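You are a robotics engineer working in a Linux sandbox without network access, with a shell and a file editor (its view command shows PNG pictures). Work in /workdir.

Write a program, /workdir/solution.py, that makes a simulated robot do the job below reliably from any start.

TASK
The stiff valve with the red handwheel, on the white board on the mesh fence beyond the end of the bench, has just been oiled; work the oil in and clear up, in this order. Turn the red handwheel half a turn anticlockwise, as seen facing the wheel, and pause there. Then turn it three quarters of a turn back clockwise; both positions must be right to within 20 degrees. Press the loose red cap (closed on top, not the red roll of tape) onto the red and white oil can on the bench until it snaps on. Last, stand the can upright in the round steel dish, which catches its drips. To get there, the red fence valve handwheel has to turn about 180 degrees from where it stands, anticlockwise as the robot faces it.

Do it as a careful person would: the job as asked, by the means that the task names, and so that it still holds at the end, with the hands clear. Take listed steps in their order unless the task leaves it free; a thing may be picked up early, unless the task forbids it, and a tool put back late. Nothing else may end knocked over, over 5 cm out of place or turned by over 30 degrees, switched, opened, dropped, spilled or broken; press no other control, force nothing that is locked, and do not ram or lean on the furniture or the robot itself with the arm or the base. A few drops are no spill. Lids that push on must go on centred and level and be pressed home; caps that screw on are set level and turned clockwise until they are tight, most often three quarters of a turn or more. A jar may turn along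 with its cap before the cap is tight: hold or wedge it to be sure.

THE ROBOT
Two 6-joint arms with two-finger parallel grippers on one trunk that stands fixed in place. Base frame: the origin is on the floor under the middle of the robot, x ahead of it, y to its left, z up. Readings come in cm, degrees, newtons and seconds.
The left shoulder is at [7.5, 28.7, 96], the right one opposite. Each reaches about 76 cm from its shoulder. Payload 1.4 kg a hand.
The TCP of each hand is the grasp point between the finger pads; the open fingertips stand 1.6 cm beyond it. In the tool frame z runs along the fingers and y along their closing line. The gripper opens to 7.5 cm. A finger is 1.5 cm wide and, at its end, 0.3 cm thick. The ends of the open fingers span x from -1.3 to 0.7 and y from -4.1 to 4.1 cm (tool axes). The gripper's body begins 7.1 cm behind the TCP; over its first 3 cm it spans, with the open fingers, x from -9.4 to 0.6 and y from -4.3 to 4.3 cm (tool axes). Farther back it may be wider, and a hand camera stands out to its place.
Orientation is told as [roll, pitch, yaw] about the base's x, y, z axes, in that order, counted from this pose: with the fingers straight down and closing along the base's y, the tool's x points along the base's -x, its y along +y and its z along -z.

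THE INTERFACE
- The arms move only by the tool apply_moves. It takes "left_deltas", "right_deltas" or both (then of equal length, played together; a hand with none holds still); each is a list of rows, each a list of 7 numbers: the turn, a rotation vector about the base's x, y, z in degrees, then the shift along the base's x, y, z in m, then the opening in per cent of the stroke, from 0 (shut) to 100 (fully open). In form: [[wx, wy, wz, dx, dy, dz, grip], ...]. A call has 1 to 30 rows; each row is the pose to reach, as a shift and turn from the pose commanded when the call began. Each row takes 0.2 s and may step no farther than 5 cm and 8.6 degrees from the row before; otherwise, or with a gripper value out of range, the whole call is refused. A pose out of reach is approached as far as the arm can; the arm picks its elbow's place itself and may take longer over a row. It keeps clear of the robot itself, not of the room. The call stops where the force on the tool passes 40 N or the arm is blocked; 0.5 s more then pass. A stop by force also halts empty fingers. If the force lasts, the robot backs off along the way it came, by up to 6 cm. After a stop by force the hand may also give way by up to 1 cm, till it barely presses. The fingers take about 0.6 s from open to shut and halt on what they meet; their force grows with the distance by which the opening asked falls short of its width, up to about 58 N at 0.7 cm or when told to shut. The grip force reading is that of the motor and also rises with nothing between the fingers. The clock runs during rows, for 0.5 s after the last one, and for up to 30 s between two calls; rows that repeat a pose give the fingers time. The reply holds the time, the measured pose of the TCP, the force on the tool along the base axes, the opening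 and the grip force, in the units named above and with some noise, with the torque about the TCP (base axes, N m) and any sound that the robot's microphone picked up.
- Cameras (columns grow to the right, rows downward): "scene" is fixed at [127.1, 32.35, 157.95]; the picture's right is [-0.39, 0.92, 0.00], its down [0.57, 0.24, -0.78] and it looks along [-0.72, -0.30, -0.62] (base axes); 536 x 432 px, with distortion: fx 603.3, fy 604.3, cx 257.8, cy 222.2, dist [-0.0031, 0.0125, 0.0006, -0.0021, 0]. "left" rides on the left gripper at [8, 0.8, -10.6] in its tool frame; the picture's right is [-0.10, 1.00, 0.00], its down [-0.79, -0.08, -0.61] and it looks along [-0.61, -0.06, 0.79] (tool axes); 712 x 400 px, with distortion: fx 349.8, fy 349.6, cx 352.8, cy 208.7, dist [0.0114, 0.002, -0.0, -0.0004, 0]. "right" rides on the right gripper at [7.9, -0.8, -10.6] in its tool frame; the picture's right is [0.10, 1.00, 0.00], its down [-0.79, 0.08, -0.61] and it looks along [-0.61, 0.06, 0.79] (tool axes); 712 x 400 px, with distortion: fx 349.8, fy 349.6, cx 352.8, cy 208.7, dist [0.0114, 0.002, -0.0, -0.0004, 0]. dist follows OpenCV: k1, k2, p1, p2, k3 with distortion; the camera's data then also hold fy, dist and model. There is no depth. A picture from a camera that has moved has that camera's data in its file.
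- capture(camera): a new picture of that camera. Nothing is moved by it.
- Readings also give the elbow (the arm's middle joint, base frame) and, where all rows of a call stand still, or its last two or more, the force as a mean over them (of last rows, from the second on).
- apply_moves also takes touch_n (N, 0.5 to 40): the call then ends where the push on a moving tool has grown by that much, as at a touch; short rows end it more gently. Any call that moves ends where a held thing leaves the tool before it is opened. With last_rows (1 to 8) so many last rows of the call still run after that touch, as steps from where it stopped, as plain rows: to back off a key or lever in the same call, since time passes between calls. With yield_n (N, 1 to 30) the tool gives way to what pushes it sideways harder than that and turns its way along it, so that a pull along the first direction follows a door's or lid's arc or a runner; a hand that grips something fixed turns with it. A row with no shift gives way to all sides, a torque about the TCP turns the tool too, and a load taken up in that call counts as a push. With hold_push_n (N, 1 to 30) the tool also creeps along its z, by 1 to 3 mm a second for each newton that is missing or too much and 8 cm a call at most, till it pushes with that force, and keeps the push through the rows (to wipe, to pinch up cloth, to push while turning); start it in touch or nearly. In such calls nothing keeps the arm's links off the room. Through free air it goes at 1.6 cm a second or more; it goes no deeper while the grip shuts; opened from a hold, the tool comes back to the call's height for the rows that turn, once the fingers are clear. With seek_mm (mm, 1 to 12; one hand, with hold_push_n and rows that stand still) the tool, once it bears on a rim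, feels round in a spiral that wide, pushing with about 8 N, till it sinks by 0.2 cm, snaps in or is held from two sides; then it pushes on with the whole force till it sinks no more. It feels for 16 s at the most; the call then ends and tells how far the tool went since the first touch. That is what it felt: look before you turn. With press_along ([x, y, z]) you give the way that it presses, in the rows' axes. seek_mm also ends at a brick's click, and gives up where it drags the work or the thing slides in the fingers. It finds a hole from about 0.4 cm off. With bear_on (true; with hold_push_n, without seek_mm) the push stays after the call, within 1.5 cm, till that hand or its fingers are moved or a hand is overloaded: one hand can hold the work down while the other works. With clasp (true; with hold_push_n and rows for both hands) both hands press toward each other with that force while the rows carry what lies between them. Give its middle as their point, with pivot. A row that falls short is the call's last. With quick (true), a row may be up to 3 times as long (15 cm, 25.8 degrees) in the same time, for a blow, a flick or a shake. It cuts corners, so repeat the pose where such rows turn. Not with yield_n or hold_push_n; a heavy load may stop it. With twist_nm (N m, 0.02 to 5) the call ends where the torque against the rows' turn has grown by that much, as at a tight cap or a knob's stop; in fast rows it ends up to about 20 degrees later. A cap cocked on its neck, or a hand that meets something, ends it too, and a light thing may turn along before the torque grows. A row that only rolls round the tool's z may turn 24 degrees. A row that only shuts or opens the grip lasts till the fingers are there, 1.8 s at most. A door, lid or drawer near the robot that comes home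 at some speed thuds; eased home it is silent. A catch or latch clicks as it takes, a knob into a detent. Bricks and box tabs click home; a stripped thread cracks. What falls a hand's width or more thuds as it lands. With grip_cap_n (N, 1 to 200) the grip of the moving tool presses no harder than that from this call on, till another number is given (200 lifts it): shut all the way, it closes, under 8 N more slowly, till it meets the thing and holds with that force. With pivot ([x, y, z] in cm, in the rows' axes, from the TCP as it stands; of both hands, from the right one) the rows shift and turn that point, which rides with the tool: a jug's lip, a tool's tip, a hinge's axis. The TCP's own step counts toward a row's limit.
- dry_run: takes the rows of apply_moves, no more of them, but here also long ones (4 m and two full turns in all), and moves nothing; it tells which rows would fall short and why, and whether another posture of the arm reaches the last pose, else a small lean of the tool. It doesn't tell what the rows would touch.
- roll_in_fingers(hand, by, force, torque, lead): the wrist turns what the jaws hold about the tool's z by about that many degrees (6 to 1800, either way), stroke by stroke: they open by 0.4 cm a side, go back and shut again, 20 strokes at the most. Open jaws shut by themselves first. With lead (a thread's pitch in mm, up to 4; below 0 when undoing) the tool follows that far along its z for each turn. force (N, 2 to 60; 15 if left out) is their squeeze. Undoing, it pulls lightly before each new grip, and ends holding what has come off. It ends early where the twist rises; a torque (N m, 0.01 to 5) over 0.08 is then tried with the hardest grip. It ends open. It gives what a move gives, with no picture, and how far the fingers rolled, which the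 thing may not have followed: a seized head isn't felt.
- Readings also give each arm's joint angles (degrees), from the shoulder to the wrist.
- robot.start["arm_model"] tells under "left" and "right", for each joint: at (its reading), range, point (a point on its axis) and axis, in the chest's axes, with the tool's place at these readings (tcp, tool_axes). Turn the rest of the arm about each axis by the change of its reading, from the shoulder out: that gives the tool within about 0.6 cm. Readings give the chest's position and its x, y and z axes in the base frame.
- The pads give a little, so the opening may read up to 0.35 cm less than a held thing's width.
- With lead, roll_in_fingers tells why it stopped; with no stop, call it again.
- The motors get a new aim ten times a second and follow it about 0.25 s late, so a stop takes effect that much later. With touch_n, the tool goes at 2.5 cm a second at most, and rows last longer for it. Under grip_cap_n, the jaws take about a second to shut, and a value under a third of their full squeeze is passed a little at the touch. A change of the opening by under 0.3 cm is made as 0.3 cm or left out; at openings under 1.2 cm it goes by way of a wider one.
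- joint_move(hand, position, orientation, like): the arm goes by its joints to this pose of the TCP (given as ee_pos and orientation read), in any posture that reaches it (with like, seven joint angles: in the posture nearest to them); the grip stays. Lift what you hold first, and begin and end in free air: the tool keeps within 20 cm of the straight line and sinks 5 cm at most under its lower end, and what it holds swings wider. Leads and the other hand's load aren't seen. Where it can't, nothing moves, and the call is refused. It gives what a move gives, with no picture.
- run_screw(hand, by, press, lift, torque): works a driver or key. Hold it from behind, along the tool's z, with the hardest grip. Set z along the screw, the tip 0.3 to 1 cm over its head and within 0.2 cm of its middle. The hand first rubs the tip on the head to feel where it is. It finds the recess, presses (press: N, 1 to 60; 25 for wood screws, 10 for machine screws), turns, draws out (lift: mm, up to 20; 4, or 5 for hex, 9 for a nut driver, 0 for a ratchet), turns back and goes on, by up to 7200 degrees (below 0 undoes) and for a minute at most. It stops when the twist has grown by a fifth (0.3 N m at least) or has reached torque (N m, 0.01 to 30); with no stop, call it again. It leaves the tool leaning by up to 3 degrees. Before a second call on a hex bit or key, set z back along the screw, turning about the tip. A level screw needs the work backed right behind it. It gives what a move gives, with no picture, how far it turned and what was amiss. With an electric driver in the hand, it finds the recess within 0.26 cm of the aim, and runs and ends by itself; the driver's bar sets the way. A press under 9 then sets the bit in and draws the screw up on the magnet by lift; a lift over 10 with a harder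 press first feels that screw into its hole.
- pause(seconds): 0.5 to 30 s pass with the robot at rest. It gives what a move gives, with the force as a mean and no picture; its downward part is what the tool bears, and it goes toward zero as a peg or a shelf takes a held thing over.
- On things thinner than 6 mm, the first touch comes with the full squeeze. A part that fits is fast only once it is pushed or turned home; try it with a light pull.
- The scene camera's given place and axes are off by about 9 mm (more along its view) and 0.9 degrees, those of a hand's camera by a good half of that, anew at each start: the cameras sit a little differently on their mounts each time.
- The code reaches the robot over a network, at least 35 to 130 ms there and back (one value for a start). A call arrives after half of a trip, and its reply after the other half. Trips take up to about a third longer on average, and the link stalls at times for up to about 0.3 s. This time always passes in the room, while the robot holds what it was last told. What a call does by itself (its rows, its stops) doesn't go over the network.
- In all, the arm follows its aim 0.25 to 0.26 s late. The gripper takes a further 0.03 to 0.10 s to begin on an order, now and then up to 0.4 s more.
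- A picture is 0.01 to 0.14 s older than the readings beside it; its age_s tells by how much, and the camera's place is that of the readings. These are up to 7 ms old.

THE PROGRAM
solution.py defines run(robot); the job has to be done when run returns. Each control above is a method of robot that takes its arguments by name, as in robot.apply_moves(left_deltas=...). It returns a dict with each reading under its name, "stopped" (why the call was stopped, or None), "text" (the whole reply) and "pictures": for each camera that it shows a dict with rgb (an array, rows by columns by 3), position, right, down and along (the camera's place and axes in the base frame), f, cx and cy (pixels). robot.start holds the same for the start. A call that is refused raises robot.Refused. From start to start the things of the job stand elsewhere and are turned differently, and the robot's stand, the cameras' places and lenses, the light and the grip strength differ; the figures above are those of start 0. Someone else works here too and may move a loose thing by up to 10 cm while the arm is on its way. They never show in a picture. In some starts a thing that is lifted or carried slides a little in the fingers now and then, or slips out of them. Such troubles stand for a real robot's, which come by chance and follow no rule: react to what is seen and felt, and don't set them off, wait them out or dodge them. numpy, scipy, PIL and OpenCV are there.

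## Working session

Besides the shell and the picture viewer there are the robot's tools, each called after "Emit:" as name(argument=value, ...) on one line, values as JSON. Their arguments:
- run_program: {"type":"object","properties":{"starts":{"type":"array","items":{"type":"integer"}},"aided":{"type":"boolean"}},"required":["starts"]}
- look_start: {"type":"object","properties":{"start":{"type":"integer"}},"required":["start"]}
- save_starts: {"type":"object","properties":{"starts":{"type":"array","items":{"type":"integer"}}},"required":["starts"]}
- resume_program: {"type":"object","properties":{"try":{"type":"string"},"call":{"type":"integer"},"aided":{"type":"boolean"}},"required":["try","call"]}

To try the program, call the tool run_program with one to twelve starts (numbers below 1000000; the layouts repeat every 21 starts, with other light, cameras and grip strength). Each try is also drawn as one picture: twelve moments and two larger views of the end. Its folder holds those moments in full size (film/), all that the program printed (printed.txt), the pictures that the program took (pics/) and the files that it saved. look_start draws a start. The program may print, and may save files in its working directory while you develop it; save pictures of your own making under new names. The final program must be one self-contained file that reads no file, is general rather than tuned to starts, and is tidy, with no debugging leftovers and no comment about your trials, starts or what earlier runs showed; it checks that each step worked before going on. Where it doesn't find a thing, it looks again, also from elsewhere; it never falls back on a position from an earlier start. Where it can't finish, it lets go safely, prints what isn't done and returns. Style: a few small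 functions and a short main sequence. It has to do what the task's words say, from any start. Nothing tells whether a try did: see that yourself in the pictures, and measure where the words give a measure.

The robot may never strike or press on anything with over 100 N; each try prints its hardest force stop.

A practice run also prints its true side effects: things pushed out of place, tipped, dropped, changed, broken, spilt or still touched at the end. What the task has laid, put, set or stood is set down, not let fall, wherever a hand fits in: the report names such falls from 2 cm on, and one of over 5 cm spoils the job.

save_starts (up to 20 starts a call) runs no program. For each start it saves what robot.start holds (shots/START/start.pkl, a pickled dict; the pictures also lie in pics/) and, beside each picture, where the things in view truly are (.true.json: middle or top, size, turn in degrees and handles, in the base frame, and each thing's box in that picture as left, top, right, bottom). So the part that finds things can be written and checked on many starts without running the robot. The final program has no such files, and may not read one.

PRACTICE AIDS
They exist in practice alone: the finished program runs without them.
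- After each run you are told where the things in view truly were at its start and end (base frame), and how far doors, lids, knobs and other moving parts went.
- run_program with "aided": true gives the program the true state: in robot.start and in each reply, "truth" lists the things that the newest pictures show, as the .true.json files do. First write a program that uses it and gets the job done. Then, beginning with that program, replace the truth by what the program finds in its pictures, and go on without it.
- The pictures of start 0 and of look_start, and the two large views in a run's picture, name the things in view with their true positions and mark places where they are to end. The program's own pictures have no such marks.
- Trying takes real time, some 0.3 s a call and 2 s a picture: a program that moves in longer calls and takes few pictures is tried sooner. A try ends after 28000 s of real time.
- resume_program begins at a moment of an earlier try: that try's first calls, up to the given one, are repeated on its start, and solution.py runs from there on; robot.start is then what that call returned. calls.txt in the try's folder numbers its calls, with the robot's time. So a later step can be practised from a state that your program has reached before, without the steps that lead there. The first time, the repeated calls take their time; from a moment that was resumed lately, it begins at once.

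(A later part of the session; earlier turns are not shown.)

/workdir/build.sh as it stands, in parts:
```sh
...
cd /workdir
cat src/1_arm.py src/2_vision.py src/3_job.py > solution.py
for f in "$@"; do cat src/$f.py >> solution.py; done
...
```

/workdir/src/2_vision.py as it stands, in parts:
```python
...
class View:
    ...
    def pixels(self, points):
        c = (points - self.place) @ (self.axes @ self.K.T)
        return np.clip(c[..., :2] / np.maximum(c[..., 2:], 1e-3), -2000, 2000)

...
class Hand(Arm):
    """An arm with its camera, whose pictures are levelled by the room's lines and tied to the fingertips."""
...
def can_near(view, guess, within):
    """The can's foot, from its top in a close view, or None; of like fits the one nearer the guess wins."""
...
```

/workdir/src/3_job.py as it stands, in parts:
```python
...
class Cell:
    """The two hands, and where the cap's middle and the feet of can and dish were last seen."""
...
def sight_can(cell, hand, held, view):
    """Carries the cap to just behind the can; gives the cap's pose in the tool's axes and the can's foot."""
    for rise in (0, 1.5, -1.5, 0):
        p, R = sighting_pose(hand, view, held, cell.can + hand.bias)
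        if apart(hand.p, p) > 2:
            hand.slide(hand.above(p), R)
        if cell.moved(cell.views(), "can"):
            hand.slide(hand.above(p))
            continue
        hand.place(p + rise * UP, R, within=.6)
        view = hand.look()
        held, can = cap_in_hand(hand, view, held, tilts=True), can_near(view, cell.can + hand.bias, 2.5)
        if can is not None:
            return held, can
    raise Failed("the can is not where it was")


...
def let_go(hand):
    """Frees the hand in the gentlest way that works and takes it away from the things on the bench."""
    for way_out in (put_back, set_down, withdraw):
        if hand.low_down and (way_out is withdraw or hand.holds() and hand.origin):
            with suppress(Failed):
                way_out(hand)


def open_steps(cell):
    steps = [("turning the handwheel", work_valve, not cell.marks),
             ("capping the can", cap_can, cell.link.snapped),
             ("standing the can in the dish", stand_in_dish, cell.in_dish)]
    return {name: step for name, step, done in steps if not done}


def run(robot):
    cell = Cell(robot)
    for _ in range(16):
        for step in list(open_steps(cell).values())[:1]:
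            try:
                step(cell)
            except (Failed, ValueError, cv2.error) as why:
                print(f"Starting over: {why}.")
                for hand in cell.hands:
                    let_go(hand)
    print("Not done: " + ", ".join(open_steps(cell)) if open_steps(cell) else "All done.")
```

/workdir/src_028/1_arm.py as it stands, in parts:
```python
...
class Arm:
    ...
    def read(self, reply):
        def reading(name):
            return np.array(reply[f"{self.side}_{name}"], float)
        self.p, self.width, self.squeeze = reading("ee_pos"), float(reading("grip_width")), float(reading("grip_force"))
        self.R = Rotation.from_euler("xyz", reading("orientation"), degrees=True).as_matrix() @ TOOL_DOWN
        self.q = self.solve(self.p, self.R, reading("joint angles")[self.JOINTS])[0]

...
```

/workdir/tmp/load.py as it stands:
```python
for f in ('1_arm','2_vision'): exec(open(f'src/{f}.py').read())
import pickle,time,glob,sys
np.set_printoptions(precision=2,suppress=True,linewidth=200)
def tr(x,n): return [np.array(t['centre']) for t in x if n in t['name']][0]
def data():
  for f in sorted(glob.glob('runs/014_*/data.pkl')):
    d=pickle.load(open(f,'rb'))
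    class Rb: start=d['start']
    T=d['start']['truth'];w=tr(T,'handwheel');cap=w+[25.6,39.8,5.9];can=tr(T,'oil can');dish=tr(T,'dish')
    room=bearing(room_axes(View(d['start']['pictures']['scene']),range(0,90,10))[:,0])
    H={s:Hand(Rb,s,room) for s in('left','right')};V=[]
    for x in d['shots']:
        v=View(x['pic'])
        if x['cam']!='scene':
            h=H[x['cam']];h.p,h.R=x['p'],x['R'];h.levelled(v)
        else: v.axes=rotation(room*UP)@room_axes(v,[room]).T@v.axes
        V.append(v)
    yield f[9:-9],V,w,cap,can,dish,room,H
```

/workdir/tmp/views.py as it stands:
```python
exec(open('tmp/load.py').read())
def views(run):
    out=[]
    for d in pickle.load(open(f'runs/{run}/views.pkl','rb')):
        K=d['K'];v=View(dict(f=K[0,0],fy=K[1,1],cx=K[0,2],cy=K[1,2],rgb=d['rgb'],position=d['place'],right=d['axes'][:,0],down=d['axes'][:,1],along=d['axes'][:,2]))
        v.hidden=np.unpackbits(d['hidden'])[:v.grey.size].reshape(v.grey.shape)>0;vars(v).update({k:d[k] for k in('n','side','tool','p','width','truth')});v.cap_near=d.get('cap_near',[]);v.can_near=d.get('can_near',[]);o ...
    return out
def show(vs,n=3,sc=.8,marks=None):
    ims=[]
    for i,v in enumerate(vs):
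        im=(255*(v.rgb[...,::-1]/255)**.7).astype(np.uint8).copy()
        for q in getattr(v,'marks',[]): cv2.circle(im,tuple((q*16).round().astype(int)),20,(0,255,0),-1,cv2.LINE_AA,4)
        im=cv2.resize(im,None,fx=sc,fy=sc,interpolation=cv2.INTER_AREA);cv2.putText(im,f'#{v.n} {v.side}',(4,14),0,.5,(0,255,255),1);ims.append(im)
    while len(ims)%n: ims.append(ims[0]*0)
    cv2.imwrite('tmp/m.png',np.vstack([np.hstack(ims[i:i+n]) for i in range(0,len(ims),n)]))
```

```bash
cd /workdir; python - <<'E'
def sub(f,a,b):
    s=open(f).read(); assert s.count(a)==1,(f,a,s.count(a)); open(f,'w').write(s.replace(a,b))
V,J='src/2_vision.py','src/3_job.py'
sub(J,'''    for rise in (0, 1.5, -1.5, 0):
''','''    for rise, within in ((0, 2.5), (1.5, 2.5), (-1.5, 3.5), (0, 4.5)):
''')
sub(J,'can_near(view, cell.can + hand.bias, 2.5)','can_near(view, cell.can + hand.bias, within)')
sub(J,'''    cell = Cell(robot)
    for _ in range(16):
        for step in list(open_steps(cell).values())[:1]:
            try:
                step(cell)
            except (Failed, ValueError, cv2.error) as why:
                print(f"Starting over: {why}.")
                for hand in cell.hands:
                    let_go(hand)
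    print("Not done: " + ", ".join(open_steps(cell)) if open_steps(cell) else "All done.")''','''    cell = Cell(robot)
    for _ in range(16):
        if not open_steps(cell):
            break
        name, step = open_steps(cell)[0]
        try:
            step(cell)
        except (Failed, ValueError, cv2.error) as why:
            print(f"Setback in {name}: {why}.")
            for hand in cell.hands:
                let_go(hand)
    left = [name for name, _ in open_steps(cell)]
    print(f"Not done: {', '.join(left)}." if left else "All done.")''')
sub(J,'return {name: step for name, step, done in steps if not done}','return [(name, step) for name, step, done in steps if not done]')
E
./build.sh hooks
```

```text
1206 solution.py
```

Emit:
run_program(starts=[63,64,65,66,67,68,90,70,71,72,73], aided=true)

```text
start 63: the program ran to its end; ended at 281 s after 227 calls; force stops 0; side effects: none; picture: runs/029_start63/film.png
truly, at the start (base frame, cm): red fence valve handwheel middle [44.5, -41.9, 68.4], turned to 360.0 degrees (shut 0.0, open 1440.0); penetrating oil can middle [57.3, 8.3, 80.1], turned 115.0 degrees; steel parts dish middle [47.7, 17.3, 74.1], turned 135.0 degrees
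truly, at the end (base frame, cm): red fence valve handwheel middle [44.5, -41.9, 68.4], turned to 268.2 degrees (shut 0.0, open 1440.0); penetrating oil can middle [48.1, 17.8, 81.5], turned 121.0 degrees; steel parts dish middle [47.7, 17.3, 74.1], turned 135.0 degrees; lid middle [48.1, 17.8, 88.7], turned 154.0 degrees
truly, parts that move: red fence valve handwheel turns from 0 (shut) to 1440 (open) degrees: 360 at the start, 268.2 to 541.1 on the way, 268.2 at the end; red tie tab turns from 0 (shut) to 25 (open) degrees: -0 at the start, -0 to -0 on the way, -0 at the end; yellow cable tie tail turns from 0 (shut) to 30 (open) degrees: -0 at the start, -0 to -0 on the way, -0 at the end; green bench valve handwheel turns from 0 (shut) to 1440 (open) degrees: 0 at the start, 0 to 0 on the way, 0 at the end
All done.

start 64: the program ran to its end; ended at 298 s after 244 calls; force stops 0; side effects: none; picture: runs/029_start64/film.png
truly, at the start (base frame, cm): red fence valve handwheel middle [44.5, -27.8, 68.4], turned to 360.0 degrees (shut 0.0, open 1440.0); penetrating oil can middle [64.4, 31.3, 80.1], turned -114.0 degrees; steel parts dish middle [45.8, 33.7, 74.1], turned -46.0 degrees; red tie tab middle [56.1, -29.5, 76.9], turned to -0.0 degrees (shut 0.0, open 25.0)
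truly, at the end (base frame, cm): red fence valve handwheel middle [44.5, -27.8, 68.4], turned to 268.3 degrees (shut 0.0, open 1440.0); penetrating oil can middle [46.3, 33.5, 81.5], turned -111.0 degrees; steel parts dish middle [45.8, 33.7, 74.1], turned -46.0 degrees; lid middle [46.3, 33.5, 88.7], turned 154.0 degrees
truly, parts that move: red fence valve handwheel turns from 0 (shut) to 1440 (open) degrees: 360 at the start, 268.3 to 540.3 on the way, 268.3 at the end; red tie tab turns from 0 (shut) to 25 (open) degrees: -0 at the start, -0 to -0 on the way, -0 at the end; yellow cable tie tail turns from 0 (shut) to 30 (open) degrees: -0 at the start, -0 to -0 on the way, -0 at the end; green bench valve handwheel turns from 0 (shut) to 1440 (open) degrees: 0 at the start, 0 to 0 on the way, 0 at the end; fittings drawer slides from 0 (shut) to 340 (open) mm: 0 at the start, 0 to 0 on the way, 0 at the end
All done.

start 65: the program ran to its end; ended at 287 s after 243 calls; force stops 0; side effects: none; picture: runs/029_start65/film.png
truly, at the start (base frame, cm): red fence valve handwheel middle [40.9, -38.4, 68.4], turned to 360.0 degrees (shut 0.0, open 1440.0); penetrating oil can middle [57.2, 11.1, 80.1], turned -42.0 degrees; steel parts dish middle [52.8, 28.3, 74.1], turned -56.0 degrees; red tie tab middle [52.5, -40.2, 76.9], turned to -0.0 degrees (shut 0.0, open 25.0); lid middle [66.5, 1.4, 74.3], turned 135.0 degrees
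truly, at the end (base frame, cm): red fence valve handwheel middle [40.9, -38.4, 68.4], turned to 267.9 degrees (shut 0.0, open 1440.0); penetrating oil can middle [53.1, 27.9, 81.5], turned -24.0 degrees; steel parts dish middle [52.7, 28.3, 74.1], turned -56.0 degrees; lid middle [53.1, 27.9, 88.7], turned 164.0 degrees
truly, parts that move: red fence valve handwheel turns from 0 (shut) to 1440 (open) degrees: 360 at the start, 267.9 to 541.4 on the way, 267.9 at the end; red tie tab turns from 0 (shut) to 25 (open) degrees: -0 at the start, -0 to -0 on the way, -0 at the end; yellow cable tie tail turns from 0 (shut) to 30 (open) degrees: -0 at the start, -0 to -0 on the way, -0 at the end; green bench valve handwheel turns from 0 (shut) to 1440 (open) degrees: 0 at the start, 0 to 0 on the way, 0 at the end
solution.py:490: RuntimeWarning: divide by zero encountered in divide
  cosine = (r + (r0 - r1) / (h1 - h0) * (h - eye[1])) / eye[0]
All done.

start 66: the program ran to its end; ended at 3168 s after 2530 calls; force stops 0; side effects: none; picture: runs/029_start66/film.png
truly, at the start (base frame, cm): red fence valve handwheel middle [44.5, -34.8, 68.4], turned to 360.0 degrees (shut 0.0, open 1440.0); penetrating oil can middle [60.5, 15.5, 80.1], turned -113.0 degrees; steel parts dish middle [48.2, 31.2, 74.1], turned 101.0 degrees
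truly, at the end (base frame, cm): red fence valve handwheel middle [44.5, -34.8, 68.4], turned to 411.6 degrees (shut 0.0, open 1440.0); penetrating oil can middle [60.5, 15.5, 80.1], turned -113.0 degrees; steel parts dish middle [48.2, 31.2, 74.1], turned 101.0 degrees; red tie tab middle [56.1, -36.6, 76.9], turned to -0.0 degrees (shut 0.0, open 25.0); yellow cable tie tail middle [63.9, -44.4, 73.2], turned to -0.0 degrees (shut 0.0, open 30.0)
truly, parts that move: red fence valve handwheel turns from 0 (shut) to 1440 (open) degrees: 360 at the start, 340.3 to 415.1 on the way, 411.6 at the end; red tie tab turns from 0 (shut) to 25 (open) degrees: -0 at the start, -0 to -0 on the way, -0 at the end; yellow cable tie tail turns from 0 (shut) to 30 (open) degrees: -0 at the start, -0 to -0 on the way, -0 at the end
Setback in turning the handwheel: the handwheel doesn't follow the hand.
Setback in turning the handwheel: the handwheel doesn't follow the hand.
Setback in turning the handwheel: the handwheel doesn't follow the hand.
Setback in turning the handwheel: the handwheel doesn't follow the hand.
Setback in turning the handwheel: the handwheel doesn't follow the hand.
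Setback in turning the handwheel: the handwheel doesn't follow the hand.
Setback in turning the handwheel: the handwheel doesn't follow the hand.
Setback in turning the handwheel: the handwheel doesn't follow the hand.
Setback in turning the handwheel: the handwheel doesn't follow the hand.
Setback in turning the handwheel: the handwheel doesn't follow the hand.
Setback in turning the handwheel: the handwheel doesn't follow the hand.
Setback in turning the handwheel: the handwheel doesn't follow the hand.
Setback in turning the handwheel: the handwheel doesn't follow the hand.
Setback in turning the handwheel: the handwheel doesn't follow the hand.
Setback in turning the handwheel: the handwheel doesn't follow the hand.
Setback in turning the handwheel: the handwheel doesn't follow the hand.
Not done: turning the handwheel, capping the can, standing the can in the dish.

start 67: the program ran to its end; ended at 344 s after 288 calls; force stops 0; side effects: none; picture: runs/029_start67/film.png
truly, at the start (base frame, cm): red fence valve handwheel middle [44.5, -34.8, 68.4], turned to 360.0 degrees (shut 0.0, open 1440.0); penetrating oil can middle [65.1, 11.2, 80.1], turned 135.0 degrees; steel parts dish middle [53.1, 36.3, 74.1], turned -22.0 degrees; red tie tab middle [56.1, -36.6, 76.9], turned to -0.0 degrees (shut 0.0, open 25.0)
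truly, at the end (base frame, cm): red fence valve handwheel middle [44.5, -34.8, 68.4], turned to 269.3 degrees (shut 0.0, open 1440.0); penetrating oil can middle [53.5, 36.2, 81.5], turned 160.0 degrees; steel parts dish middle [53.1, 36.3, 74.1], turned -22.0 degrees; lid middle [53.5, 36.2, 88.7], turned 163.0 degrees
truly, parts that move: red fence valve handwheel turns from 0 (shut) to 1440 (open) degrees: 360 at the start, 269.3 to 539.8 on the way, 269.3 at the end; red tie tab turns from 0 (shut) to 25 (open) degrees: -0 at the start, -0 to -0 on the way, -0 at the end; yellow cable tie tail turns from 0 (shut) to 30 (open) degrees: -0 at the start, -0 to -0 on the way, -0 at the end; green bench valve handwheel turns from 0 (shut) to 1440 (open) degrees: 0 at the start, 0 to 0 on the way, 0 at the end; fittings drawer slides from 0 (shut) to 340 (open) mm: 0 at the start, 0 to 0 on the way, 0 at the end
All done.

start 68: the program ran to its end; ended at 291 s after 236 calls; force stops 0; side effects: none; picture: runs/029_start68/film.png
truly, at the start (base frame, cm): red fence valve handwheel middle [44.5, -27.8, 68.4], turned to 360.0 degrees (shut 0.0, open 1440.0); penetrating oil can middle [62.3, 26.4, 80.1], turned -33.0 degrees; steel parts dish middle [51.9, 43.6, 74.1], turned -104.0 degrees
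truly, at the end (base frame, cm): red fence valve handwheel middle [44.5, -27.8, 68.4], turned to 267.2 degrees (shut 0.0, open 1440.0); penetrating oil can middle [52.3, 43.5, 81.5], turned -12.0 degrees; steel parts dish middle [51.9, 43.6, 74.1], turned -104.0 degrees; lid middle [52.3, 43.5, 88.7], turned 167.0 degrees
truly, parts that move: red fence valve handwheel turns from 0 (shut) to 1440 (open) degrees: 360 at the start, 267.2 to 541.9 on the way, 267.2 at the end; red tie tab turns from 0 (shut) to 25 (open) degrees: -0 at the start, -0 to -0 on the way, -0 at the end; yellow cable tie tail turns from 0 (shut) to 30 (open) degrees: -0 at the start, -0 to -0 on the way, -0 at the end; green bench valve handwheel turns from 0 (shut) to 1440 (open) degrees: 0 at the start, 0 to 0 on the way, 0 at the end; fittings drawer slides from 0 (shut) to 340 (open) mm: 0 at the start, 0 to 0 on the way, 0 at the end
All done.

start 90: the program ran to its end; ended at 314 s after 266 calls; force stops 0; side effects: none; picture: runs/029_start90/film.png
truly, at the start (base frame, cm): red fence valve handwheel middle [40.9, -31.3, 68.4], turned to 360.0 degrees (shut 0.0, open 1440.0); penetrating oil can middle [60.5, 15.8, 80.1], turned 135.0 degrees; steel parts dish middle [48.8, 25.9, 74.1], turned -50.0 degrees; red tie tab middle [52.5, -33.1, 76.9], turned to -0.0 degrees (shut 0.0, open 25.0); lid middle [66.5, 8.5, 74.3], turned 135.0 degrees
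truly, at the end (base frame, cm): red fence valve handwheel middle [40.9, -31.3, 68.4], turned to 267.7 degrees (shut 0.0, open 1440.0); penetrating oil can middle [48.9, 26.0, 81.5], turned 163.0 degrees; steel parts dish middle [48.5, 25.9, 74.1], turned -51.0 degrees; lid middle [48.9, 26.0, 88.7], turned 120.0 degrees
truly, parts that move: red fence valve handwheel turns from 0 (shut) to 1440 (open) degrees: 360 at the start, 267.7 to 541 on the way, 267.7 at the end; red tie tab turns from 0 (shut) to 25 (open) degrees: -0 at the start, -0 to -0 on the way, -0 at the end; yellow cable tie tail turns from 0 (shut) to 30 (open) degrees: -0 at the start, -0 to -0 on the way, -0 at the end; green bench valve handwheel turns from 0 (shut) to 1440 (open) degrees: 0 at the start, 0 to 0 on the way, 0 at the end; fittings drawer slides from 0 (shut) to 340 (open) mm: 0 at the start, 0 to 0 on the way, 0 at the end
Setback in capping the can: the can has slid in the fingers.
Setback in capping the can: stopped in row 4 (left hand): the held thing left the tool; the commanded pose is now the measured one.
All done.

start 70: the program ran to its end; ended at 296 s after 237 calls; force stops 0; side effects: none; picture: runs/029_start70/film.png
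truly, at the start (base frame, cm): red fence valve handwheel middle [44.5, -27.8, 68.4], turned to 360.0 degrees (shut 0.0, open 1440.0); penetrating oil can middle [60.7, 22.6, 80.1], turned 130.0 degrees; steel parts dish middle [50.7, 36.3, 74.1], turned -117.0 degrees; red tie tab middle [56.1, -29.5, 76.9], turned to -0.0 degrees (shut 0.0, open 25.0)
truly, at the end (base frame, cm): red fence valve handwheel middle [44.5, -27.8, 68.4], turned to 268.1 degrees (shut 0.0, open 1440.0); penetrating oil can middle [50.7, 36.4, 81.5], turned 145.0 degrees; steel parts dish middle [50.7, 36.3, 74.1], turned -116.0 degrees; lid middle [50.7, 36.4, 88.7], turned 111.0 degrees; red tie tab middle [56.1, -29.5, 76.9], turned to -0.0 degrees (shut 0.0, open 25.0)
truly, parts that move: red fence valve handwheel turns from 0 (shut) to 1440 (open) degrees: 360 at the start, 268.1 to 540.5 on the way, 268.1 at the end; red tie tab turns from 0 (shut) to 25 (open) degrees: -0 at the start, -0 to -0 on the way, -0 at the end; yellow cable tie tail turns from 0 (shut) to 30 (open) degrees: -0 at the start, -0 to -0 on the way, -0 at the end; green bench valve handwheel turns from 0 (shut) to 1440 (open) degrees: 0 at the start, 0 to 0 on the way, 0 at the end; fittings drawer slides from 0 (shut) to 340 (open) mm: 0 at the start, 0 to 0 on the way, 0 at the end
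All done.

start 71: the program ran to its end; ended at 282 s after 241 calls; force stops 0; side effects: none; picture: runs/029_start71/film.png
truly, at the start (base frame, cm): red fence valve handwheel middle [44.5, -27.8, 68.4], turned to 360.0 degrees (shut 0.0, open 1440.0); penetrating oil can middle [63.3, 24.8, 80.1], turned -87.0 degrees; steel parts dish middle [57.1, 37.6, 74.1], turned -45.0 degrees; red tie tab middle [56.1, -29.5, 76.9], turned to -0.0 degrees (shut 0.0, open 25.0)
truly, at the end (base frame, cm): red fence valve handwheel middle [44.5, -27.8, 68.4], turned to 268.3 degrees (shut 0.0, open 1440.0); penetrating oil can middle [54.8, 36.1, 81.5], turned -75.0 degrees; steel parts dish middle [57.1, 37.6, 74.1], turned -45.0 degrees; lid middle [54.8, 36.1, 88.7], turned 147.0 degrees
truly, parts that move: red fence valve handwheel turns from 0 (shut) to 1440 (open) degrees: 360 at the start, 268.3 to 540.1 on the way, 268.3 at the end; red tie tab turns from 0 (shut) to 25 (open) degrees: -0 at the start, -0 to -0 on the way, -0 at the end; yellow cable tie tail turns from 0 (shut) to 30 (open) degrees: -0 at the start, -0 to -0 on the way, -0 at the end; green bench valve handwheel turns from 0 (shut) to 1440 (open) degrees: 0 at the start, 0 to 0 on the way, 0 at the end; fittings drawer slides from 0 (shut) to 340 (open) mm: 0 at the start, 0 to 0 on the way, 0 at the end
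All done.

start 72: the program ran to its end; ended at 273 s after 236 calls; force stops 0; side effects: none; picture: runs/029_start72/film.png
truly, at the start (base frame, cm): red fence valve handwheel middle [40.9, -38.4, 68.4], turned to 360.0 degrees (shut 0.0, open 1440.0); penetrating oil can middle [53.0, 16.8, 80.1], turned 142.0 degrees; steel parts dish middle [46.2, 30.4, 74.1], turned 36.0 degrees; red tie tab middle [52.5, -40.2, 76.9], turned to -0.0 degrees (shut 0.0, open 25.0)
truly, at the end (base frame, cm): red fence valve handwheel middle [40.9, -38.4, 68.4], turned to 266.0 degrees (shut 0.0, open 1440.0); penetrating oil can middle [46.7, 30.3, 81.5], turned 158.0 degrees; steel parts dish middle [46.2, 30.4, 74.1], turned 36.0 degrees; lid middle [46.7, 30.3, 88.7], turned 149.0 degrees
truly, parts that move: red fence valve handwheel turns from 0 (shut) to 1440 (open) degrees: 360 at the start, 266 to 542.7 on the way, 266 at the end; red tie tab turns from 0 (shut) to 25 (open) degrees: -0 at the start, -0 to -0 on the way, -0 at the end; yellow cable tie tail turns from 0 (shut) to 30 (open) degrees: -0 at the start, -0 to -0 on the way, -0 at the end; green bench valve handwheel turns from 0 (shut) to 1440 (open) degrees: 0 at the start, 0 to 0 on the way, 0 at the end; fittings drawer slides from 0 (shut) to 340 (open) mm: 0 at the start, 0 to 0 on the way, 0 at the end
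All done.

start 73: the program ran to its end; ended at 267 s after 239 calls; force stops 0; side effects: none; picture: runs/029_start73/film.png
truly, at the start (base frame, cm): red fence valve handwheel middle [40.9, -31.3, 68.4], turned to 360.0 degrees (shut 0.0, open 1440.0); penetrating oil can middle [48.8, 20.8, 80.1], turned -46.0 degrees; steel parts dish middle [49.6, 41.6, 74.1], turned -78.0 degrees; red tie tab middle [52.5, -33.1, 76.9], turned to -0.0 degrees (shut 0.0, open 25.0); lid middle [66.5, 8.5, 74.3], turned 135.0 degrees
truly, at the end (base frame, cm): red fence valve handwheel middle [40.9, -31.3, 68.4], turned to 266.8 degrees (shut 0.0, open 1440.0); penetrating oil can middle [49.2, 41.3, 81.5], turned -20.0 degrees; steel parts dish middle [49.6, 41.6, 74.1], turned -78.0 degrees; lid middle [49.2, 41.3, 88.7], turned 148.0 degrees
truly, parts that move: red fence valve handwheel turns from 0 (shut) to 1440 (open) degrees: 360 at the start, 266.8 to 542.6 on the way, 266.8 at the end; red tie tab turns from 0 (shut) to 25 (open) degrees: -0 at the start, -0 to -0 on the way, -0 at the end; yellow cable tie tail turns from 0 (shut) to 30 (open) degrees: -0 at the start, -0 to -0 on the way, -0 at the end; green bench valve handwheel turns from 0 (shut) to 1440 (open) degrees: 0 at the start, 0 to 0 on the way, 0 at the end
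All done.
```

```bash
cd /workdir; head -70 runs/029_start66/log.txt | cut -c1-170; head -60 runs/029_start66/moves.txt | cut -c1-110
```

```text
   5.8 #5 see_wheel -> Wheel([ 42.59 -32.83  68.92] 12.6 m0.97) | r p[ 38.57 -27.85  77.8 ] w7.5 push0 | wheel=[44.5, -34.8, 68.4]@360.0
   7.4 #7 see_wheel -> Wheel([ 42.79 -33.08  68.82] 11.9 m0.99) | r p[ 41.06 -30.75  71.12] w7.5 push0 | wheel=[44.5, -34.8, 68.4]@360.0
   8.7 #9 see_wheel -> Wheel([ 42.78 -33.2   68.87] 12.1 m0.99) | r p[ 42.91 -33.39  68.36] w7.5 push0 | wheel=[44.5, -34.8, 68.4]@360.0
  12.7 #11 grip -> None | r p[ 42.68 -33.39  67.94] w0.0 push0 | can=[60.5, 15.5, 80.1]
  15.2 #13 grip -> None | r p[ 42.92 -33.34  68.05] w7.5 push0 | can=[60.5, 15.5, 80.1]
  16.6 #15 see_wheel -> Wheel([ 42.84 -33.03  68.93] 8.2 m1.00) | r p[ 42.97 -33.54  68.25] w7.5 push0 | wheel=[44.5, -34.8, 68.4]@356.3
  20.9 #17 grip -> None | r p[ 42.83 -33.3   68.06] w0.0 push0 | can=[60.5, 15.5, 80.1]
  23.5 #19 grip -> None | r p[ 43.   -33.26  68.15] w7.49 push0 | can=[60.5, 15.5, 80.1]
  24.9 #21 see_wheel -> Wheel([ 42.84 -33.1   68.87] 7.1 m1.00) | r p[ 43.02 -33.41  68.3 ] w7.49 push0 | wheel=[44.5, -34.8, 68.4]@355.1
  28.8 #23 grip -> None | r p[ 42.81 -33.33  67.97] w0.0 push0 | can=[60.5, 15.5, 80.1]
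  31.3 #25 grip -> None | r p[ 43.16 -33.33  68.16] w7.49 push0 | can=[60.5, 15.5, 80.1]
  32.7 #27 see_wheel -> Wheel([ 42.85 -33.05  68.89] 3.8 m1.00) | r p[ 43.04 -33.43  68.25] w7.49 push0 | wheel=[44.5, -34.8, 68.4]@351.9
  36.4 #29 grip -> None | r p[ 42.93 -33.32  67.98] w0.0 push0 | can=[60.5, 15.5, 80.1]
  39.0 #31 grip -> None | r p[ 43.13 -33.25  68.1 ] w7.5 push0 | can=[60.5, 15.5, 80.1]
  40.2 #33 see_wheel -> Wheel([ 42.84 -33.05  68.85] 3.8 m1.00) | r p[ 43.17 -33.41  68.35] w7.5 push0 | wheel=[44.5, -34.8, 68.4]@351.9
  43.9 #35 grip -> None | r p[ 42.82 -33.34  67.95] w0.0 push0 | can=[60.5, 15.5, 80.1]
  46.6 #37 grip -> None | r p[ 42.88 -33.39  68.  ] w7.5 push0 | can=[60.5, 15.5, 80.1]
  47.8 #39 see_wheel -> Wheel([ 42.85 -33.07  68.9 ] 2.7 m0.99) | r p[ 43.12 -33.46  68.26] w7.5 push0 | wheel=[44.5, -34.8, 68.4]@350.8
  51.7 #41 grip -> None | r p[ 42.94 -33.34  67.96] w0.0 push0 | can=[60.5, 15.5, 80.1]
  54.3 #43 grip -> None | r p[ 43.1  -33.26  68.02] w7.46 push0 | can=[60.5, 15.5, 80.1]
  55.6 #45 see_wheel -> Wheel([ 42.86 -33.07  68.91] 1.0 m0.99) | r p[ 43.18 -33.45  68.3 ] w7.46 push0 | wheel=[44.5, -34.8, 68.4]@349.1
  59.3 #47 grip -> None | r p[ 42.91 -33.32  67.88] w0.0 push0 | can=[60.5, 15.5, 80.1]
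  61.9 #49 grip -> None | r p[ 43.22 -33.07  68.01] w7.5 push0 | can=[60.5, 15.5, 80.1]
  63.0 #51 see_wheel -> Wheel([ 42.86 -33.08  68.92] 1.2 m1.00) | r p[ 43.17 -33.5   68.33] w7.5 push0 | wheel=[44.5, -34.8, 68.4]@349.4
  66.8 #53 grip -> None | r p[ 42.89 -33.39  67.92] w0.0 push0 | can=[60.5, 15.5, 80.1]
  69.3 #55 grip -> None | r p[ 43.06 -33.27  68.01] w7.49 push0 | can=[60.5, 15.5, 80.1]
  70.5 #57 see_wheel -> Wheel([ 42.87 -33.07  68.88] 59.2 m1.00) | r p[ 43.1  -33.51  68.3 ] w7.49 push0 | wheel=[44.5, -34.8, 68.4]@347.3
  74.4 #59 grip -> None | r p[ 42.89 -33.26  68.  ] w0.0 push0 | can=[60.5, 15.5, 80.1]
  77.0 #61 grip -> None | r p[ 42.92 -33.31  68.02] w7.5 push0 | can=[60.5, 15.5, 80.1]
  78.2 #63 see_wheel -> Wheel([ 42.86 -33.08  68.89] 59.2 m1.00) | r p[ 43.16 -33.44  68.3 ] w7.5 push0 | wheel=[44.5, -34.8, 68.4]@347.3
  81.9 #65 grip -> None | r p[ 42.9  -33.33  67.93] w0.0 push0 | can=[60.5, 15.5, 80.1]
  84.6 #67 grip -> None | r p[ 43.06 -33.27  68.  ] w7.5 push0 | can=[60.5, 15.5, 80.1]
  85.8 #69 see_wheel -> Wheel([ 42.85 -33.05  68.87] 57.1 m0.99) | r p[ 43.15 -33.41  68.31] w7.5 push0 | wheel=[44.5, -34.8, 68.4]@345.3
  89.5 #71 grip -> None | r p[ 42.85 -33.32  67.96] w0.0 push0 | can=[60.5, 15.5, 80.1]
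  92.1 #73 grip -> None | r p[ 42.87 -33.31  67.97] w7.46 push0 | can=[60.5, 15.5, 80.1]
  93.4 #75 see_wheel -> Wheel([ 42.85 -33.08  68.88] 57.1 m1.00) | r p[ 43.02 -33.41  68.28] w7.46 push0 | wheel=[44.5, -34.8, 68.4]@345.3
  97.1 #77 grip -> None | r p[ 42.86 -33.36  67.97] w0.0 push0 | can=[60.5, 15.5, 80.1]
  99.6 #79 grip -> None | r p[ 42.88 -33.35  67.98] w7.49 push0 | can=[60.5, 15.5, 80.1]
 101.0 #81 see_wheel -> Wheel([ 42.84 -33.08  68.87] 57.4 m1.00) | r p[ 43.01 -33.45  68.28] w7.49 push0 | wheel=[44.5, -34.8, 68.4]@345.5
 104.7 #83 grip -> None | r p[ 42.81 -33.34  67.97] w0.0 push0 | can=[60.5, 15.5, 80.1]
 107.3 #85 grip -> None | r p[ 43.09 -33.3   68.11] w7.49 push0 | can=[60.5, 15.5, 80.1]
 108.6 #87 see_wheel -> Wheel([ 42.86 -33.13  68.89] 57.3 m1.00) | r p[ 43.04 -33.4   68.31] w7.49 push0 | wheel=[44.5, -34.8, 68.4]@345.5
 112.3 #89 grip -> None | r p[ 42.91 -33.35  67.95] w0.0 push0 | can=[60.5, 15.5, 80.1]
 114.9 #91 grip -> None | r p[ 42.92 -33.33  67.95] w7.49 push0 | can=[60.5, 15.5, 80.1]
 116.1 #93 see_wheel -> Wheel([ 42.84 -33.03  68.86] 57.5 m1.00) | r p[ 43.11 -33.45  68.33] w7.49 push0 | wheel=[44.5, -34.8, 68.4]@345.7
 119.8 #95 grip -> None | r p[ 42.86 -33.37  68.02] w0.0 push0 | can=[60.5, 15.5, 80.1]
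 122.5 #97 grip -> None | r p[ 42.96 -33.3   68.02] w7.49 push0 | can=[60.5, 15.5, 80.1]
 123.7 #99 see_wheel -> Wheel([ 42.86 -33.06  68.87] 56.2 m1.00) | r p[ 43.03 -33.42  68.27] w7.49 push0 | wheel=[44.5, -34.8, 68.4]@344.3
 127.4 #101 grip -> None | r p[ 42.96 -33.29  68.02] w0.0 push0 | can=[60.5, 15.5, 80.1]
 130.0 #103 grip -> None | r p[ 43.09 -33.23  68.08] w7.49 push0 | can=[60.5, 15.5, 80.1]
 131.2 #105 see_wheel -> Wheel([ 42.85 -33.07  68.85] 55.7 m1.00) | r p[ 43.16 -33.39  68.34] w7.49 push0 | wheel=[44.5, -34.8, 68.4]@343.9
 135.1 #107 grip -> None | r p[ 42.87 -33.3   67.98] w0.0 push0 | can=[60.5, 15.5, 80.1]
 137.7 #109 grip -> None | r p[ 42.86 -33.27  67.94] w7.5 push0 | can=[60.5, 15.5, 80.1]
 138.8 #111 see_wheel -> Wheel([ 42.85 -33.03  68.9 ] 55.7 m1.00) | r p[ 43.01 -33.41  68.27] w7.5 push0 | wheel=[44.5, -34.8, 68.4]@343.9
 142.8 #113 grip -> None | r p[ 42.87 -33.37  67.98] w0.0 push0 | can=[60.5, 15.5, 80.1]
 145.3 #115 grip -> None | r p[ 42.89 -33.31  68.  ] w7.46 push0 | can=[60.5, 15.5, 80.1]
 146.7 #117 see_wheel -> Wheel([ 42.89 -33.06  68.9 ] 55.7 m1.00) | r p[ 43.02 -33.35  68.29] w7.46 push0 | wheel=[44.5, -34.8, 68.4]@343.8
 150.4 #119 grip -> None | r p[ 42.89 -33.24  68.01] w0.0 push0 | can=[60.5, 15.5, 80.1]
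 153.0 #121 grip -> None | r p[ 42.9  -33.26  68.01] w7.49 push0 | can=[60.5, 15.5, 80.1]
 154.2 #123 see_wheel -> Wheel([ 42.86 -33.07  68.89] 55.7 m1.00) | r p[ 42.98 -33.32  68.28] w7.49 push0 | wheel=[44.5, -34.8, 68.4]@343.8
 157.9 #125 grip -> None | r p[ 42.92 -33.26  68.02] w0.0 push0 | can=[60.5, 15.5, 80.1]
 160.4 #127 grip -> None | r p[ 42.92 -33.28  68.02] w7.5 push0 | can=[60.5, 15.5, 80.1]
 161.6 #129 see_wheel -> Wheel([ 42.87 -33.06  68.87] 55.5 m1.00) | r p[ 43.06 -33.38  68.3 ] w7.5 push0 | wheel=[44.5, -34.8, 68.4]@343.7
 165.6 #131 grip -> None | r p[ 43.   -33.18  68.06] w0.0 push0 | can=[60.5, 15.5, 80.1]
 168.1 #133 grip -> None | r p[ 42.88 -33.16  67.98] w7.46 push0 | can=[60.5, 15.5, 80.1]
 169.3 #135 see_wheel -> Wheel([ 42.89 -33.07  68.89] 55.6 m1.00) | r p[ 42.92 -33.41  68.26] w7.46 push0 | wheel=[44.5, -34.8, 68.4]@343.7
 173.4 #137 grip -> None | r p[ 42.93 -33.19  68.03] w0.0 push0 | can=[60.5, 15.5, 80.1]
 176.0 #139 grip -> None | r p[ 42.94 -33.16  68.04] w7.49 push0 | can=[60.5, 15.5, 80.1]
 177.3 #141 see_wheel -> Wheel([ 42.86 -33.08  68.89] 55.7 m1.00) | r p[ 43.12 -33.4   68.33] w7.49 push0 | wheel=[44.5, -34.8, 68.4]@343.7
 181.0 #143 grip -> None | r p[ 42.81 -33.25  68.05] w0.0 push0 | can=[60.5, 15.5, 80.1]
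1 2.1 r 7 [30.01, -25.84, 96.02] e113 w 7.5 g 0.0 F [1. 1. 1.] push 0.0 can=[60.5, 15.5, 80.1]
3 3.9 r 5 [38.16, -27.25, 88.63] e126 w 7.5 g 0.0 F [ 1. -1.  2.] push 0.0 can=[60.5, 15.5, 80.1]
4 5.8 r 6 [38.57, -27.85, 77.8] e135 w 7.5 g 0.1 F [2. 1. 0.] push 0.0 can=[60.5, 15.5, 80.1]
6 7.4 r 4 [41.06, -30.75, 71.12] e132 w 7.5 g 0.0 F [-4. -2.  3.] push 0.0 can=[60.5, 15.5, 80.1]
8 8.7 r 3 [42.91, -33.39, 68.36] e128 w 7.5 g 0.1 F [-2.  1.  2.] push 0.0 can=[60.5, 15.5, 80.1]
10 10.3 r 4 [43.15, -33.34, 68.23] e138 w 7.5 g 0.0 F [ 1.  0. -0.] push 0.0 can=[60.5, 15.5, 80.1]
11 12.7 r 7 [42.68, -33.39, 67.94] e139 w 0.0 g 37.2 F [-0.  0.  0.] push 0.0 can=[60.5, 15.5, 80.1]
12 13.4 r 1 [42.68, -33.39, 67.94] e139 w 0.0 g 37.1 F [-0. -0.  1.] push 0.0 can=[60.5, 15.5, 80.1]
13 15.2 r 4 [42.92, -33.34, 68.05] e139 w 7.5 g 0.1 F [-0. -1.  0.] push 0.0 can=[60.5, 15.5, 80.1]
14 16.6 r 4 [42.97, -33.54, 68.25] e129 w 7.5 g 0.0 F [-2. -2.  2.] push 0.0 can=[60.5, 15.5, 80.1]
16 18.1 r 4 [43.36, -33.23, 68.29] e138 w 7.5 g 0.0 F [1. 1. 0.] push 0.0 can=[60.5, 15.5, 80.1]
17 20.9 r 7 [42.83, -33.3, 68.06] e139 w 0.0 g 34.5 F [-1.  0.  1.] push 0.0 can=[60.5, 15.5, 80.1]
18 21.7 r 1 [42.83, -33.3, 68.06] e139 w 0.0 g 34.4 F [-1.  1.  1.] push 0.0 can=[60.5, 15.5, 80.1]
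19 23.5 r 4 [43.0, -33.26, 68.15] e139 w 7.49 g 0.1 F [-1. -1.  1.] push 0.0 can=[60.5, 15.5, 80.1]
20 24.9 r 4 [43.02, -33.41, 68.3] e129 w 7.49 g 0.1 F [-2. -0.  3.] push 0.0 can=[60.5, 15.5, 80.1]
22 26.4 r 4 [43.24, -33.29, 68.18] e138 w 7.49 g 0.1 F [1. 1. 1.] push 0.0 can=[60.5, 15.5, 80.1]
23 28.8 r 7 [42.81, -33.33, 67.97] e139 w 0.0 g 39.0 F [-1. -0.  1.] push 0.0 can=[60.5, 15.5, 80.1]
24 29.6 r 1 [42.81, -33.33, 67.97] e139 w 0.0 g 39.0 F [0. 0. 1.] push 0.0 can=[60.5, 15.5, 80.1]
25 31.3 r 4 [43.16, -33.33, 68.16] e139 w 7.49 g 0.0 F [-1. -0.  1.] push 0.0 can=[60.5, 15.5, 80.1]
26 32.7 r 4 [43.04, -33.43, 68.25] e129 w 7.49 g 0.1 F [-5. -2.  5.] push 0.0 can=[60.5, 15.5, 80.1]
28 34.0 r 3 [42.95, -33.25, 67.95] e137 w 7.49 g 0.1 F [ 2.  1. -2.] push 0.0 can=[60.5, 15.5, 80.1]
29 36.4 r 7 [42.93, -33.32, 67.98] e138 w 0.0 g 38.6 F [ 0.  1. -0.] push 0.0 can=[60.5, 15.5, 80.1]
30 37.2 r 1 [42.93, -33.32, 67.98] e138 w 0.0 g 38.9 F [ 2.  1. -1.] push 0.0 can=[60.5, 15.5, 80.1]
31 39.0 r 4 [43.13, -33.25, 68.1] e138 w 7.5 g 0.1 F [ 2.  0. -1.] push 0.0 can=[60.5, 15.5, 80.1]
32 40.2 r 3 [43.17, -33.41, 68.35] e128 w 7.5 g 0.1 F [-2. -2.  3.] push 0.0 can=[60.5, 15.5, 80.1]
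34 41.5 r 3 [43.23, -33.28, 68.13] e138 w 7.5 g 0.0 F [ 1.  1. -0.] push 0.0 can=[60.5, 15.5, 80.1]
35 43.9 r 7 [42.82, -33.34, 67.95] e138 w 0.0 g 38.8 F [0. 1. 0.] push 0.0 can=[60.5, 15.5, 80.1]
36 44.6 r 1 [42.82, -33.34, 67.95] e138 w 0.0 g 38.4 F [-0. -0. -0.] push 0.0 can=[60.5, 15.5, 80.1]
37 46.6 r 4 [42.88, -33.39, 68.0] e138 w 7.5 g 0.1 F [-2.  0.  1.] push 0.0 can=[60.5, 15.5, 80.1]
38 47.8 r 3 [43.12, -33.46, 68.26] e129 w 7.5 g 0.0 F [ 0. -2. -1.] push 0.0 can=[60.5, 15.5, 80.1]
40 49.3 r 3 [43.12, -33.29, 68.06] e137 w 7.5 g 0.1 F [ 0. -0. -3.] push 0.0 can=[60.5, 15.5, 80.1]
41 51.7 r 7 [42.94, -33.34, 67.96] e138 w 0.0 g 39.1 F [ 1. -0. -1.] push 0.0 can=[60.5, 15.5, 80.1]
42 52.5 r 1 [42.94, -33.34, 67.96] e138 w 0.0 g 39.0 F [1. 0. 0.] push 0.0 can=[60.5, 15.5, 80.1]
43 54.3 r 4 [43.1, -33.26, 68.02] e138 w 7.46 g 0.0 F [ 1. -0. -1.] push 0.0 can=[60.5, 15.5, 80.1]
44 55.6 r 3 [43.18, -33.45, 68.3] e128 w 7.46 g 0.0 F [-0. -2. -0.] push 0.0 can=[60.5, 15.5, 80.1]
46 56.9 r 3 [43.31, -33.34, 68.09] e137 w 7.46 g 0.0 F [ 1.  2. -0.] push 0.0 can=[60.5, 15.5, 80.1]
47 59.3 r 7 [42.91, -33.32, 67.88] e138 w 0.0 g 38.7 F [ 1. -0. -0.] push 0.0 can=[60.5, 15.5, 80.1]
48 60.1 r 1 [42.91, -33.32, 67.89] e138 w 0.0 g 39.0 F [ 1. -0. -0.] push 0.0 can=[60.5, 15.5, 80.1]
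49 61.9 r 4 [43.22, -33.07, 68.01] e137 w 7.5 g 0.0 F [ 0.  0. -0.] push 0.0 can=[60.5, 15.5, 80.1]
50 63.0 r 3 [43.17, -33.5, 68.33] e129 w 7.5 g 0.1 F [-1. -1.  2.] push 0.0 can=[60.5, 15.5, 80.1]
52 64.4 r 3 [43.33, -33.33, 68.17] e137 w 7.5 g 0.1 F [ 1.  1. -0.] push 0.0 can=[60.5, 15.5, 80.1]
53 66.8 r 7 [42.89, -33.39, 67.92] e138 w 0.0 g 35.6 F [ 0.  0. -1.] push 0.0 can=[60.5, 15.5, 80.1]
54 67.5 r 1 [42.89, -33.39, 67.92] e138 w 0.0 g 35.3 F [-0.  0. -0.] push 0.0 can=[60.5, 15.5, 80.1]
55 69.3 r 4 [43.06, -33.27, 68.01] e138 w 7.49 g 0.1 F [0. 0. 0.] push 0.0 can=[60.5, 15.5, 80.1]
56 70.5 r 3 [43.1, -33.51, 68.3] e128 w 7.49 g 0.0 F [-2. -1.  2.] push 0.0 can=[60.5, 15.5, 80.1]
58 71.8 r 3 [43.08, -33.25, 68.07] e138 w 7.49 g 0.0 F [ 0.  2. -1.] push 0.0 can=[60.5, 15.5, 80.1]
59 74.4 r 7 [42.89, -33.26, 68.0] e138 w 0.0 g 38.7 F [ 0.  0. -1.] push 0.0 can=[60.5, 15.5, 80.1]
60 75.2 r 1 [42.9, -33.26, 68.0] e138 w 0.0 g 39.1 F [-1.  0. -0.] push 0.0 can=[60.5, 15.5, 80.1]
61 77.0 r 4 [42.92, -33.31, 68.02] e138 w 7.5 g 0.1 F [ 0.  0. -1.] push 0.0 can=[60.5, 15.5, 80.1]
62 78.2 r 3 [43.16, -33.44, 68.3] e129 w 7.5 g 0.1 F [-1. -1.  2.] push 0.0 can=[60.5, 15.5, 80.1]
64 79.5 r 3 [43.39, -33.28, 68.18] e137 w 7.5 g 0.1 F [2. 1. 0.] push 0.0 can=[60.5, 15.5, 80.1]
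65 81.9 r 7 [42.9, -33.33, 67.93] e138 w 0.0 g 39.4 F [-1. -0. -0.] push 0.0 can=[60.5, 15.5, 80.1]
66 82.7 r 1 [42.91, -33.33, 67.93] e138 w 0.0 g 39.7 F [ 0. -1. -0.] push 0.0 can=[60.5, 15.5, 80.1]
67 84.6 r 4 [43.06, -33.27, 68.0] e138 w 7.5 g 0.1 F [ 0.  0. -2.] push 0.0 can=[60.5, 15.5, 80.1]
68 85.8 r 3 [43.15, -33.41, 68.31] e128 w 7.5 g 0.1 F [-2. -1.  4.] push 0.0 can=[60.5, 15.5, 80.1]
70 87.2 r 3 [43.14, -33.29, 68.09] e138 w 7.5 g 0.0 F [ 1.  1. -2.] push 0.0 can=[60.5, 15.5, 80.1]
71 89.5 r 7 [42.85, -33.32, 67.96] e138 w 0.0 g 38.3 F [ 1.  0. -0.] push 0.0 can=[60.5, 15.5, 80.1]
72 90.3 r 1 [42.85, -33.32, 67.96] e138 w 0.0 g 38.3 F [ 0. -0. -1.] push 0.0 can=[60.5, 15.5, 80.1]
73 92.1 r 4 [42.87, -33.31, 67.97] e138 w 7.46 g 0.1 F [-1. -0. -1.] push 0.0 can=[60.5, 15.5, 80.1]
74 93.4 r 3 [43.02, -33.41, 68.28] e129 w 7.46 g 0.1 F [-3. -2.  3.] push 0.0 can=[60.5, 15.5, 80.1]
```

```bash
cd /workdir; for r in runs/029_* runs/027_*; do echo $r $(grep see_wheel $r/log.txt | sed -n 3p | sed 's/.*Wheel(//; s/w7.*wheel=//; s/  */ /g') $(grep "grip ->" $r/log.txt | head -1 | sed 's/.* w/w/; s/push.*//'); done; cat > tmp/t46.py <<'E'
exec(open('tmp/views.py').read())
vs=views('029_start66')[:5]+views('029_start67')[3:4]
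for v in vs:
    v.marks=list(v.pixels(v.p+Hand.TIPS@v.tool.T));print(v.n,(v.p-v.place)@v.axes, v.width)
show(vs)
E
python tmp/t46.py
```

```text
runs/029_start63 [ 44.33 -41.84 67.91] 12.0 m0.99) | r p[ 44.61 -42.38 67.32] [44.5, -41.9, 68.4]@360.0 w5.04
runs/029_start64 [ 44.02 -27.37 68.41] 12.1 m1.00) | r p[ 44.2 -27.6 67.65] [44.5, -27.8, 68.4]@360.0 w5.0
runs/029_start65 [ 40.5 -38.13 68.17] 12.1 m0.99) | r p[ 40.67 -38.55 67.53] [40.9, -38.4, 68.4]@360.0 w5.03
runs/029_start66 [ 42.78 -33.2 68.87] 12.1 m0.99) | r p[ 42.91 -33.39 68.36] [44.5, -34.8, 68.4]@360.0 w0.0
runs/029_start67 [ 44.08 -34.54 68.79] 12.1 m0.99) | r p[ 44.29 -34.91 68.02] [44.5, -34.8, 68.4]@360.0 w5.04
runs/029_start68 [ 44.35 -27.79 67.87] 12.1 m1.00) | r p[ 44.5 -28.22 67.24] [44.5, -27.8, 68.4]@360.0 w5.02
runs/029_start70 [ 43.68 -26.51 68.77] 12.0 m1.00) | r p[ 43.99 -26.81 68. ] [44.5, -27.8, 68.4]@360.0 w5.05
runs/029_start71 [ 44.12 -27.22 68.39] 11.9 m1.00) | r p[ 44.15 -27.47 67.58] [44.5, -27.8, 68.4]@360.0 w5.0
runs/029_start72 [ 40.78 -38.04 67.14] 12.1 m0.99) | r p[ 40.96 -38.64 66.78] [40.9, -38.4, 68.4]@360.0 w5.08
runs/029_start73 [ 40.82 -31.2 67.81] 12.1 m0.98) | r p[ 41.4 -31.56 67.34] [40.9, -31.3, 68.4]@360.0 w5.04
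runs/029_start90 [ 40.5 -31.07 68.05] 12.0 m1.00) | r p[ 40.52 -31.41 67.38] [40.9, -31.3, 68.4]@360.0 w5.04
runs/027_start53 [ 44.3 -34.75 67.97] 12.0 m1.00) | r p[ 44.41 -35.12 67.27] [44.5, -34.8, 68.4]@360.0 w5.04 F[2. 0. 1.]
runs/027_start54 [ 40.3 -38.22 68.8 ] 11.9 m1.00) | r p[ 40.34 -38.6 68.27] [40.9, -38.4, 68.4]@360.0 w5.04 F[1. 1. 1.]
runs/027_start55 [ 40.89 -38.42 68.24] 11.9 m1.00) | r p[ 41.03 -38.74 67.66] [40.9, -38.4, 68.4]@360.0 w5.02 F[0. 1. 2.]
runs/027_start56 [ 40.81 -30.77 68.76] 12.2 m1.00) | r p[ 41. -30.93 68.23] [40.9, -31.3, 68.4]@360.0 w5.03 F[ 1. -0. 1.]
runs/027_start57 [ 44.17 -34.48 68.33] 12.1 m0.99) | r p[ 44.54 -34.91 67.59] [44.5, -34.8, 68.4]@360.0 w5.05 F[-0. 0. 0.]
runs/027_start58 [ 44.05 -34.68 68.49] 12.1 m0.98) | r p[ 44.54 -35.06 67.92] [44.5, -34.8, 68.4]@360.0 w5.04 F[2. 2. 0.]
runs/027_start59 [ 47.65 -38.31 69.31] 11.9 m1.00) | r p[ 47.95 -38.34 68.5 ] [48.0, -38.4, 68.4]@360.0 w4.97 F[-0. -1. -1.]
runs/027_start60 [ 47.71 -38.33 68.54] 12.0 m1.00) | r p[ 47.71 -38.62 67.99] [48.0, -38.4, 68.4]@360.0 w5.01 F[1. 1. 0.]
runs/027_start61 [ 40.72 -31.14 67.8 ] 12.1 m0.99) | r p[ 40.73 -31.52 67.22] [40.9, -31.3, 68.4]@360.0 w5.05 F[-0. 1. 0.]
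runs/027_start62 [ 43.93 -34.27 69.38] 11.9 m1.00) | r p[ 44.23 -34.46 68.67] [44.5, -34.8, 68.4]@360.0 w5.02 F[ 0. 0. -0.]
runs/027_start69 [ 40.5 -31.08 68.03] 12.1 m0.98) | r p[ 40.67 -31.53 67.43] [40.9, -31.3, 68.4]@360.0 w5.04 F[-0. 1. -0.]
2 [-0.05 -0.26 13.38] 7.5
5 [-0.05 -0.26 13.38] 7.5
7 [-0.05 -0.26 13.38] 7.5
9 [-0.05 -0.26 13.38] 7.5
15 [-0.05 -0.26 13.38] 7.5
10 [-0.25 -0.74 12.71] 7.5
```

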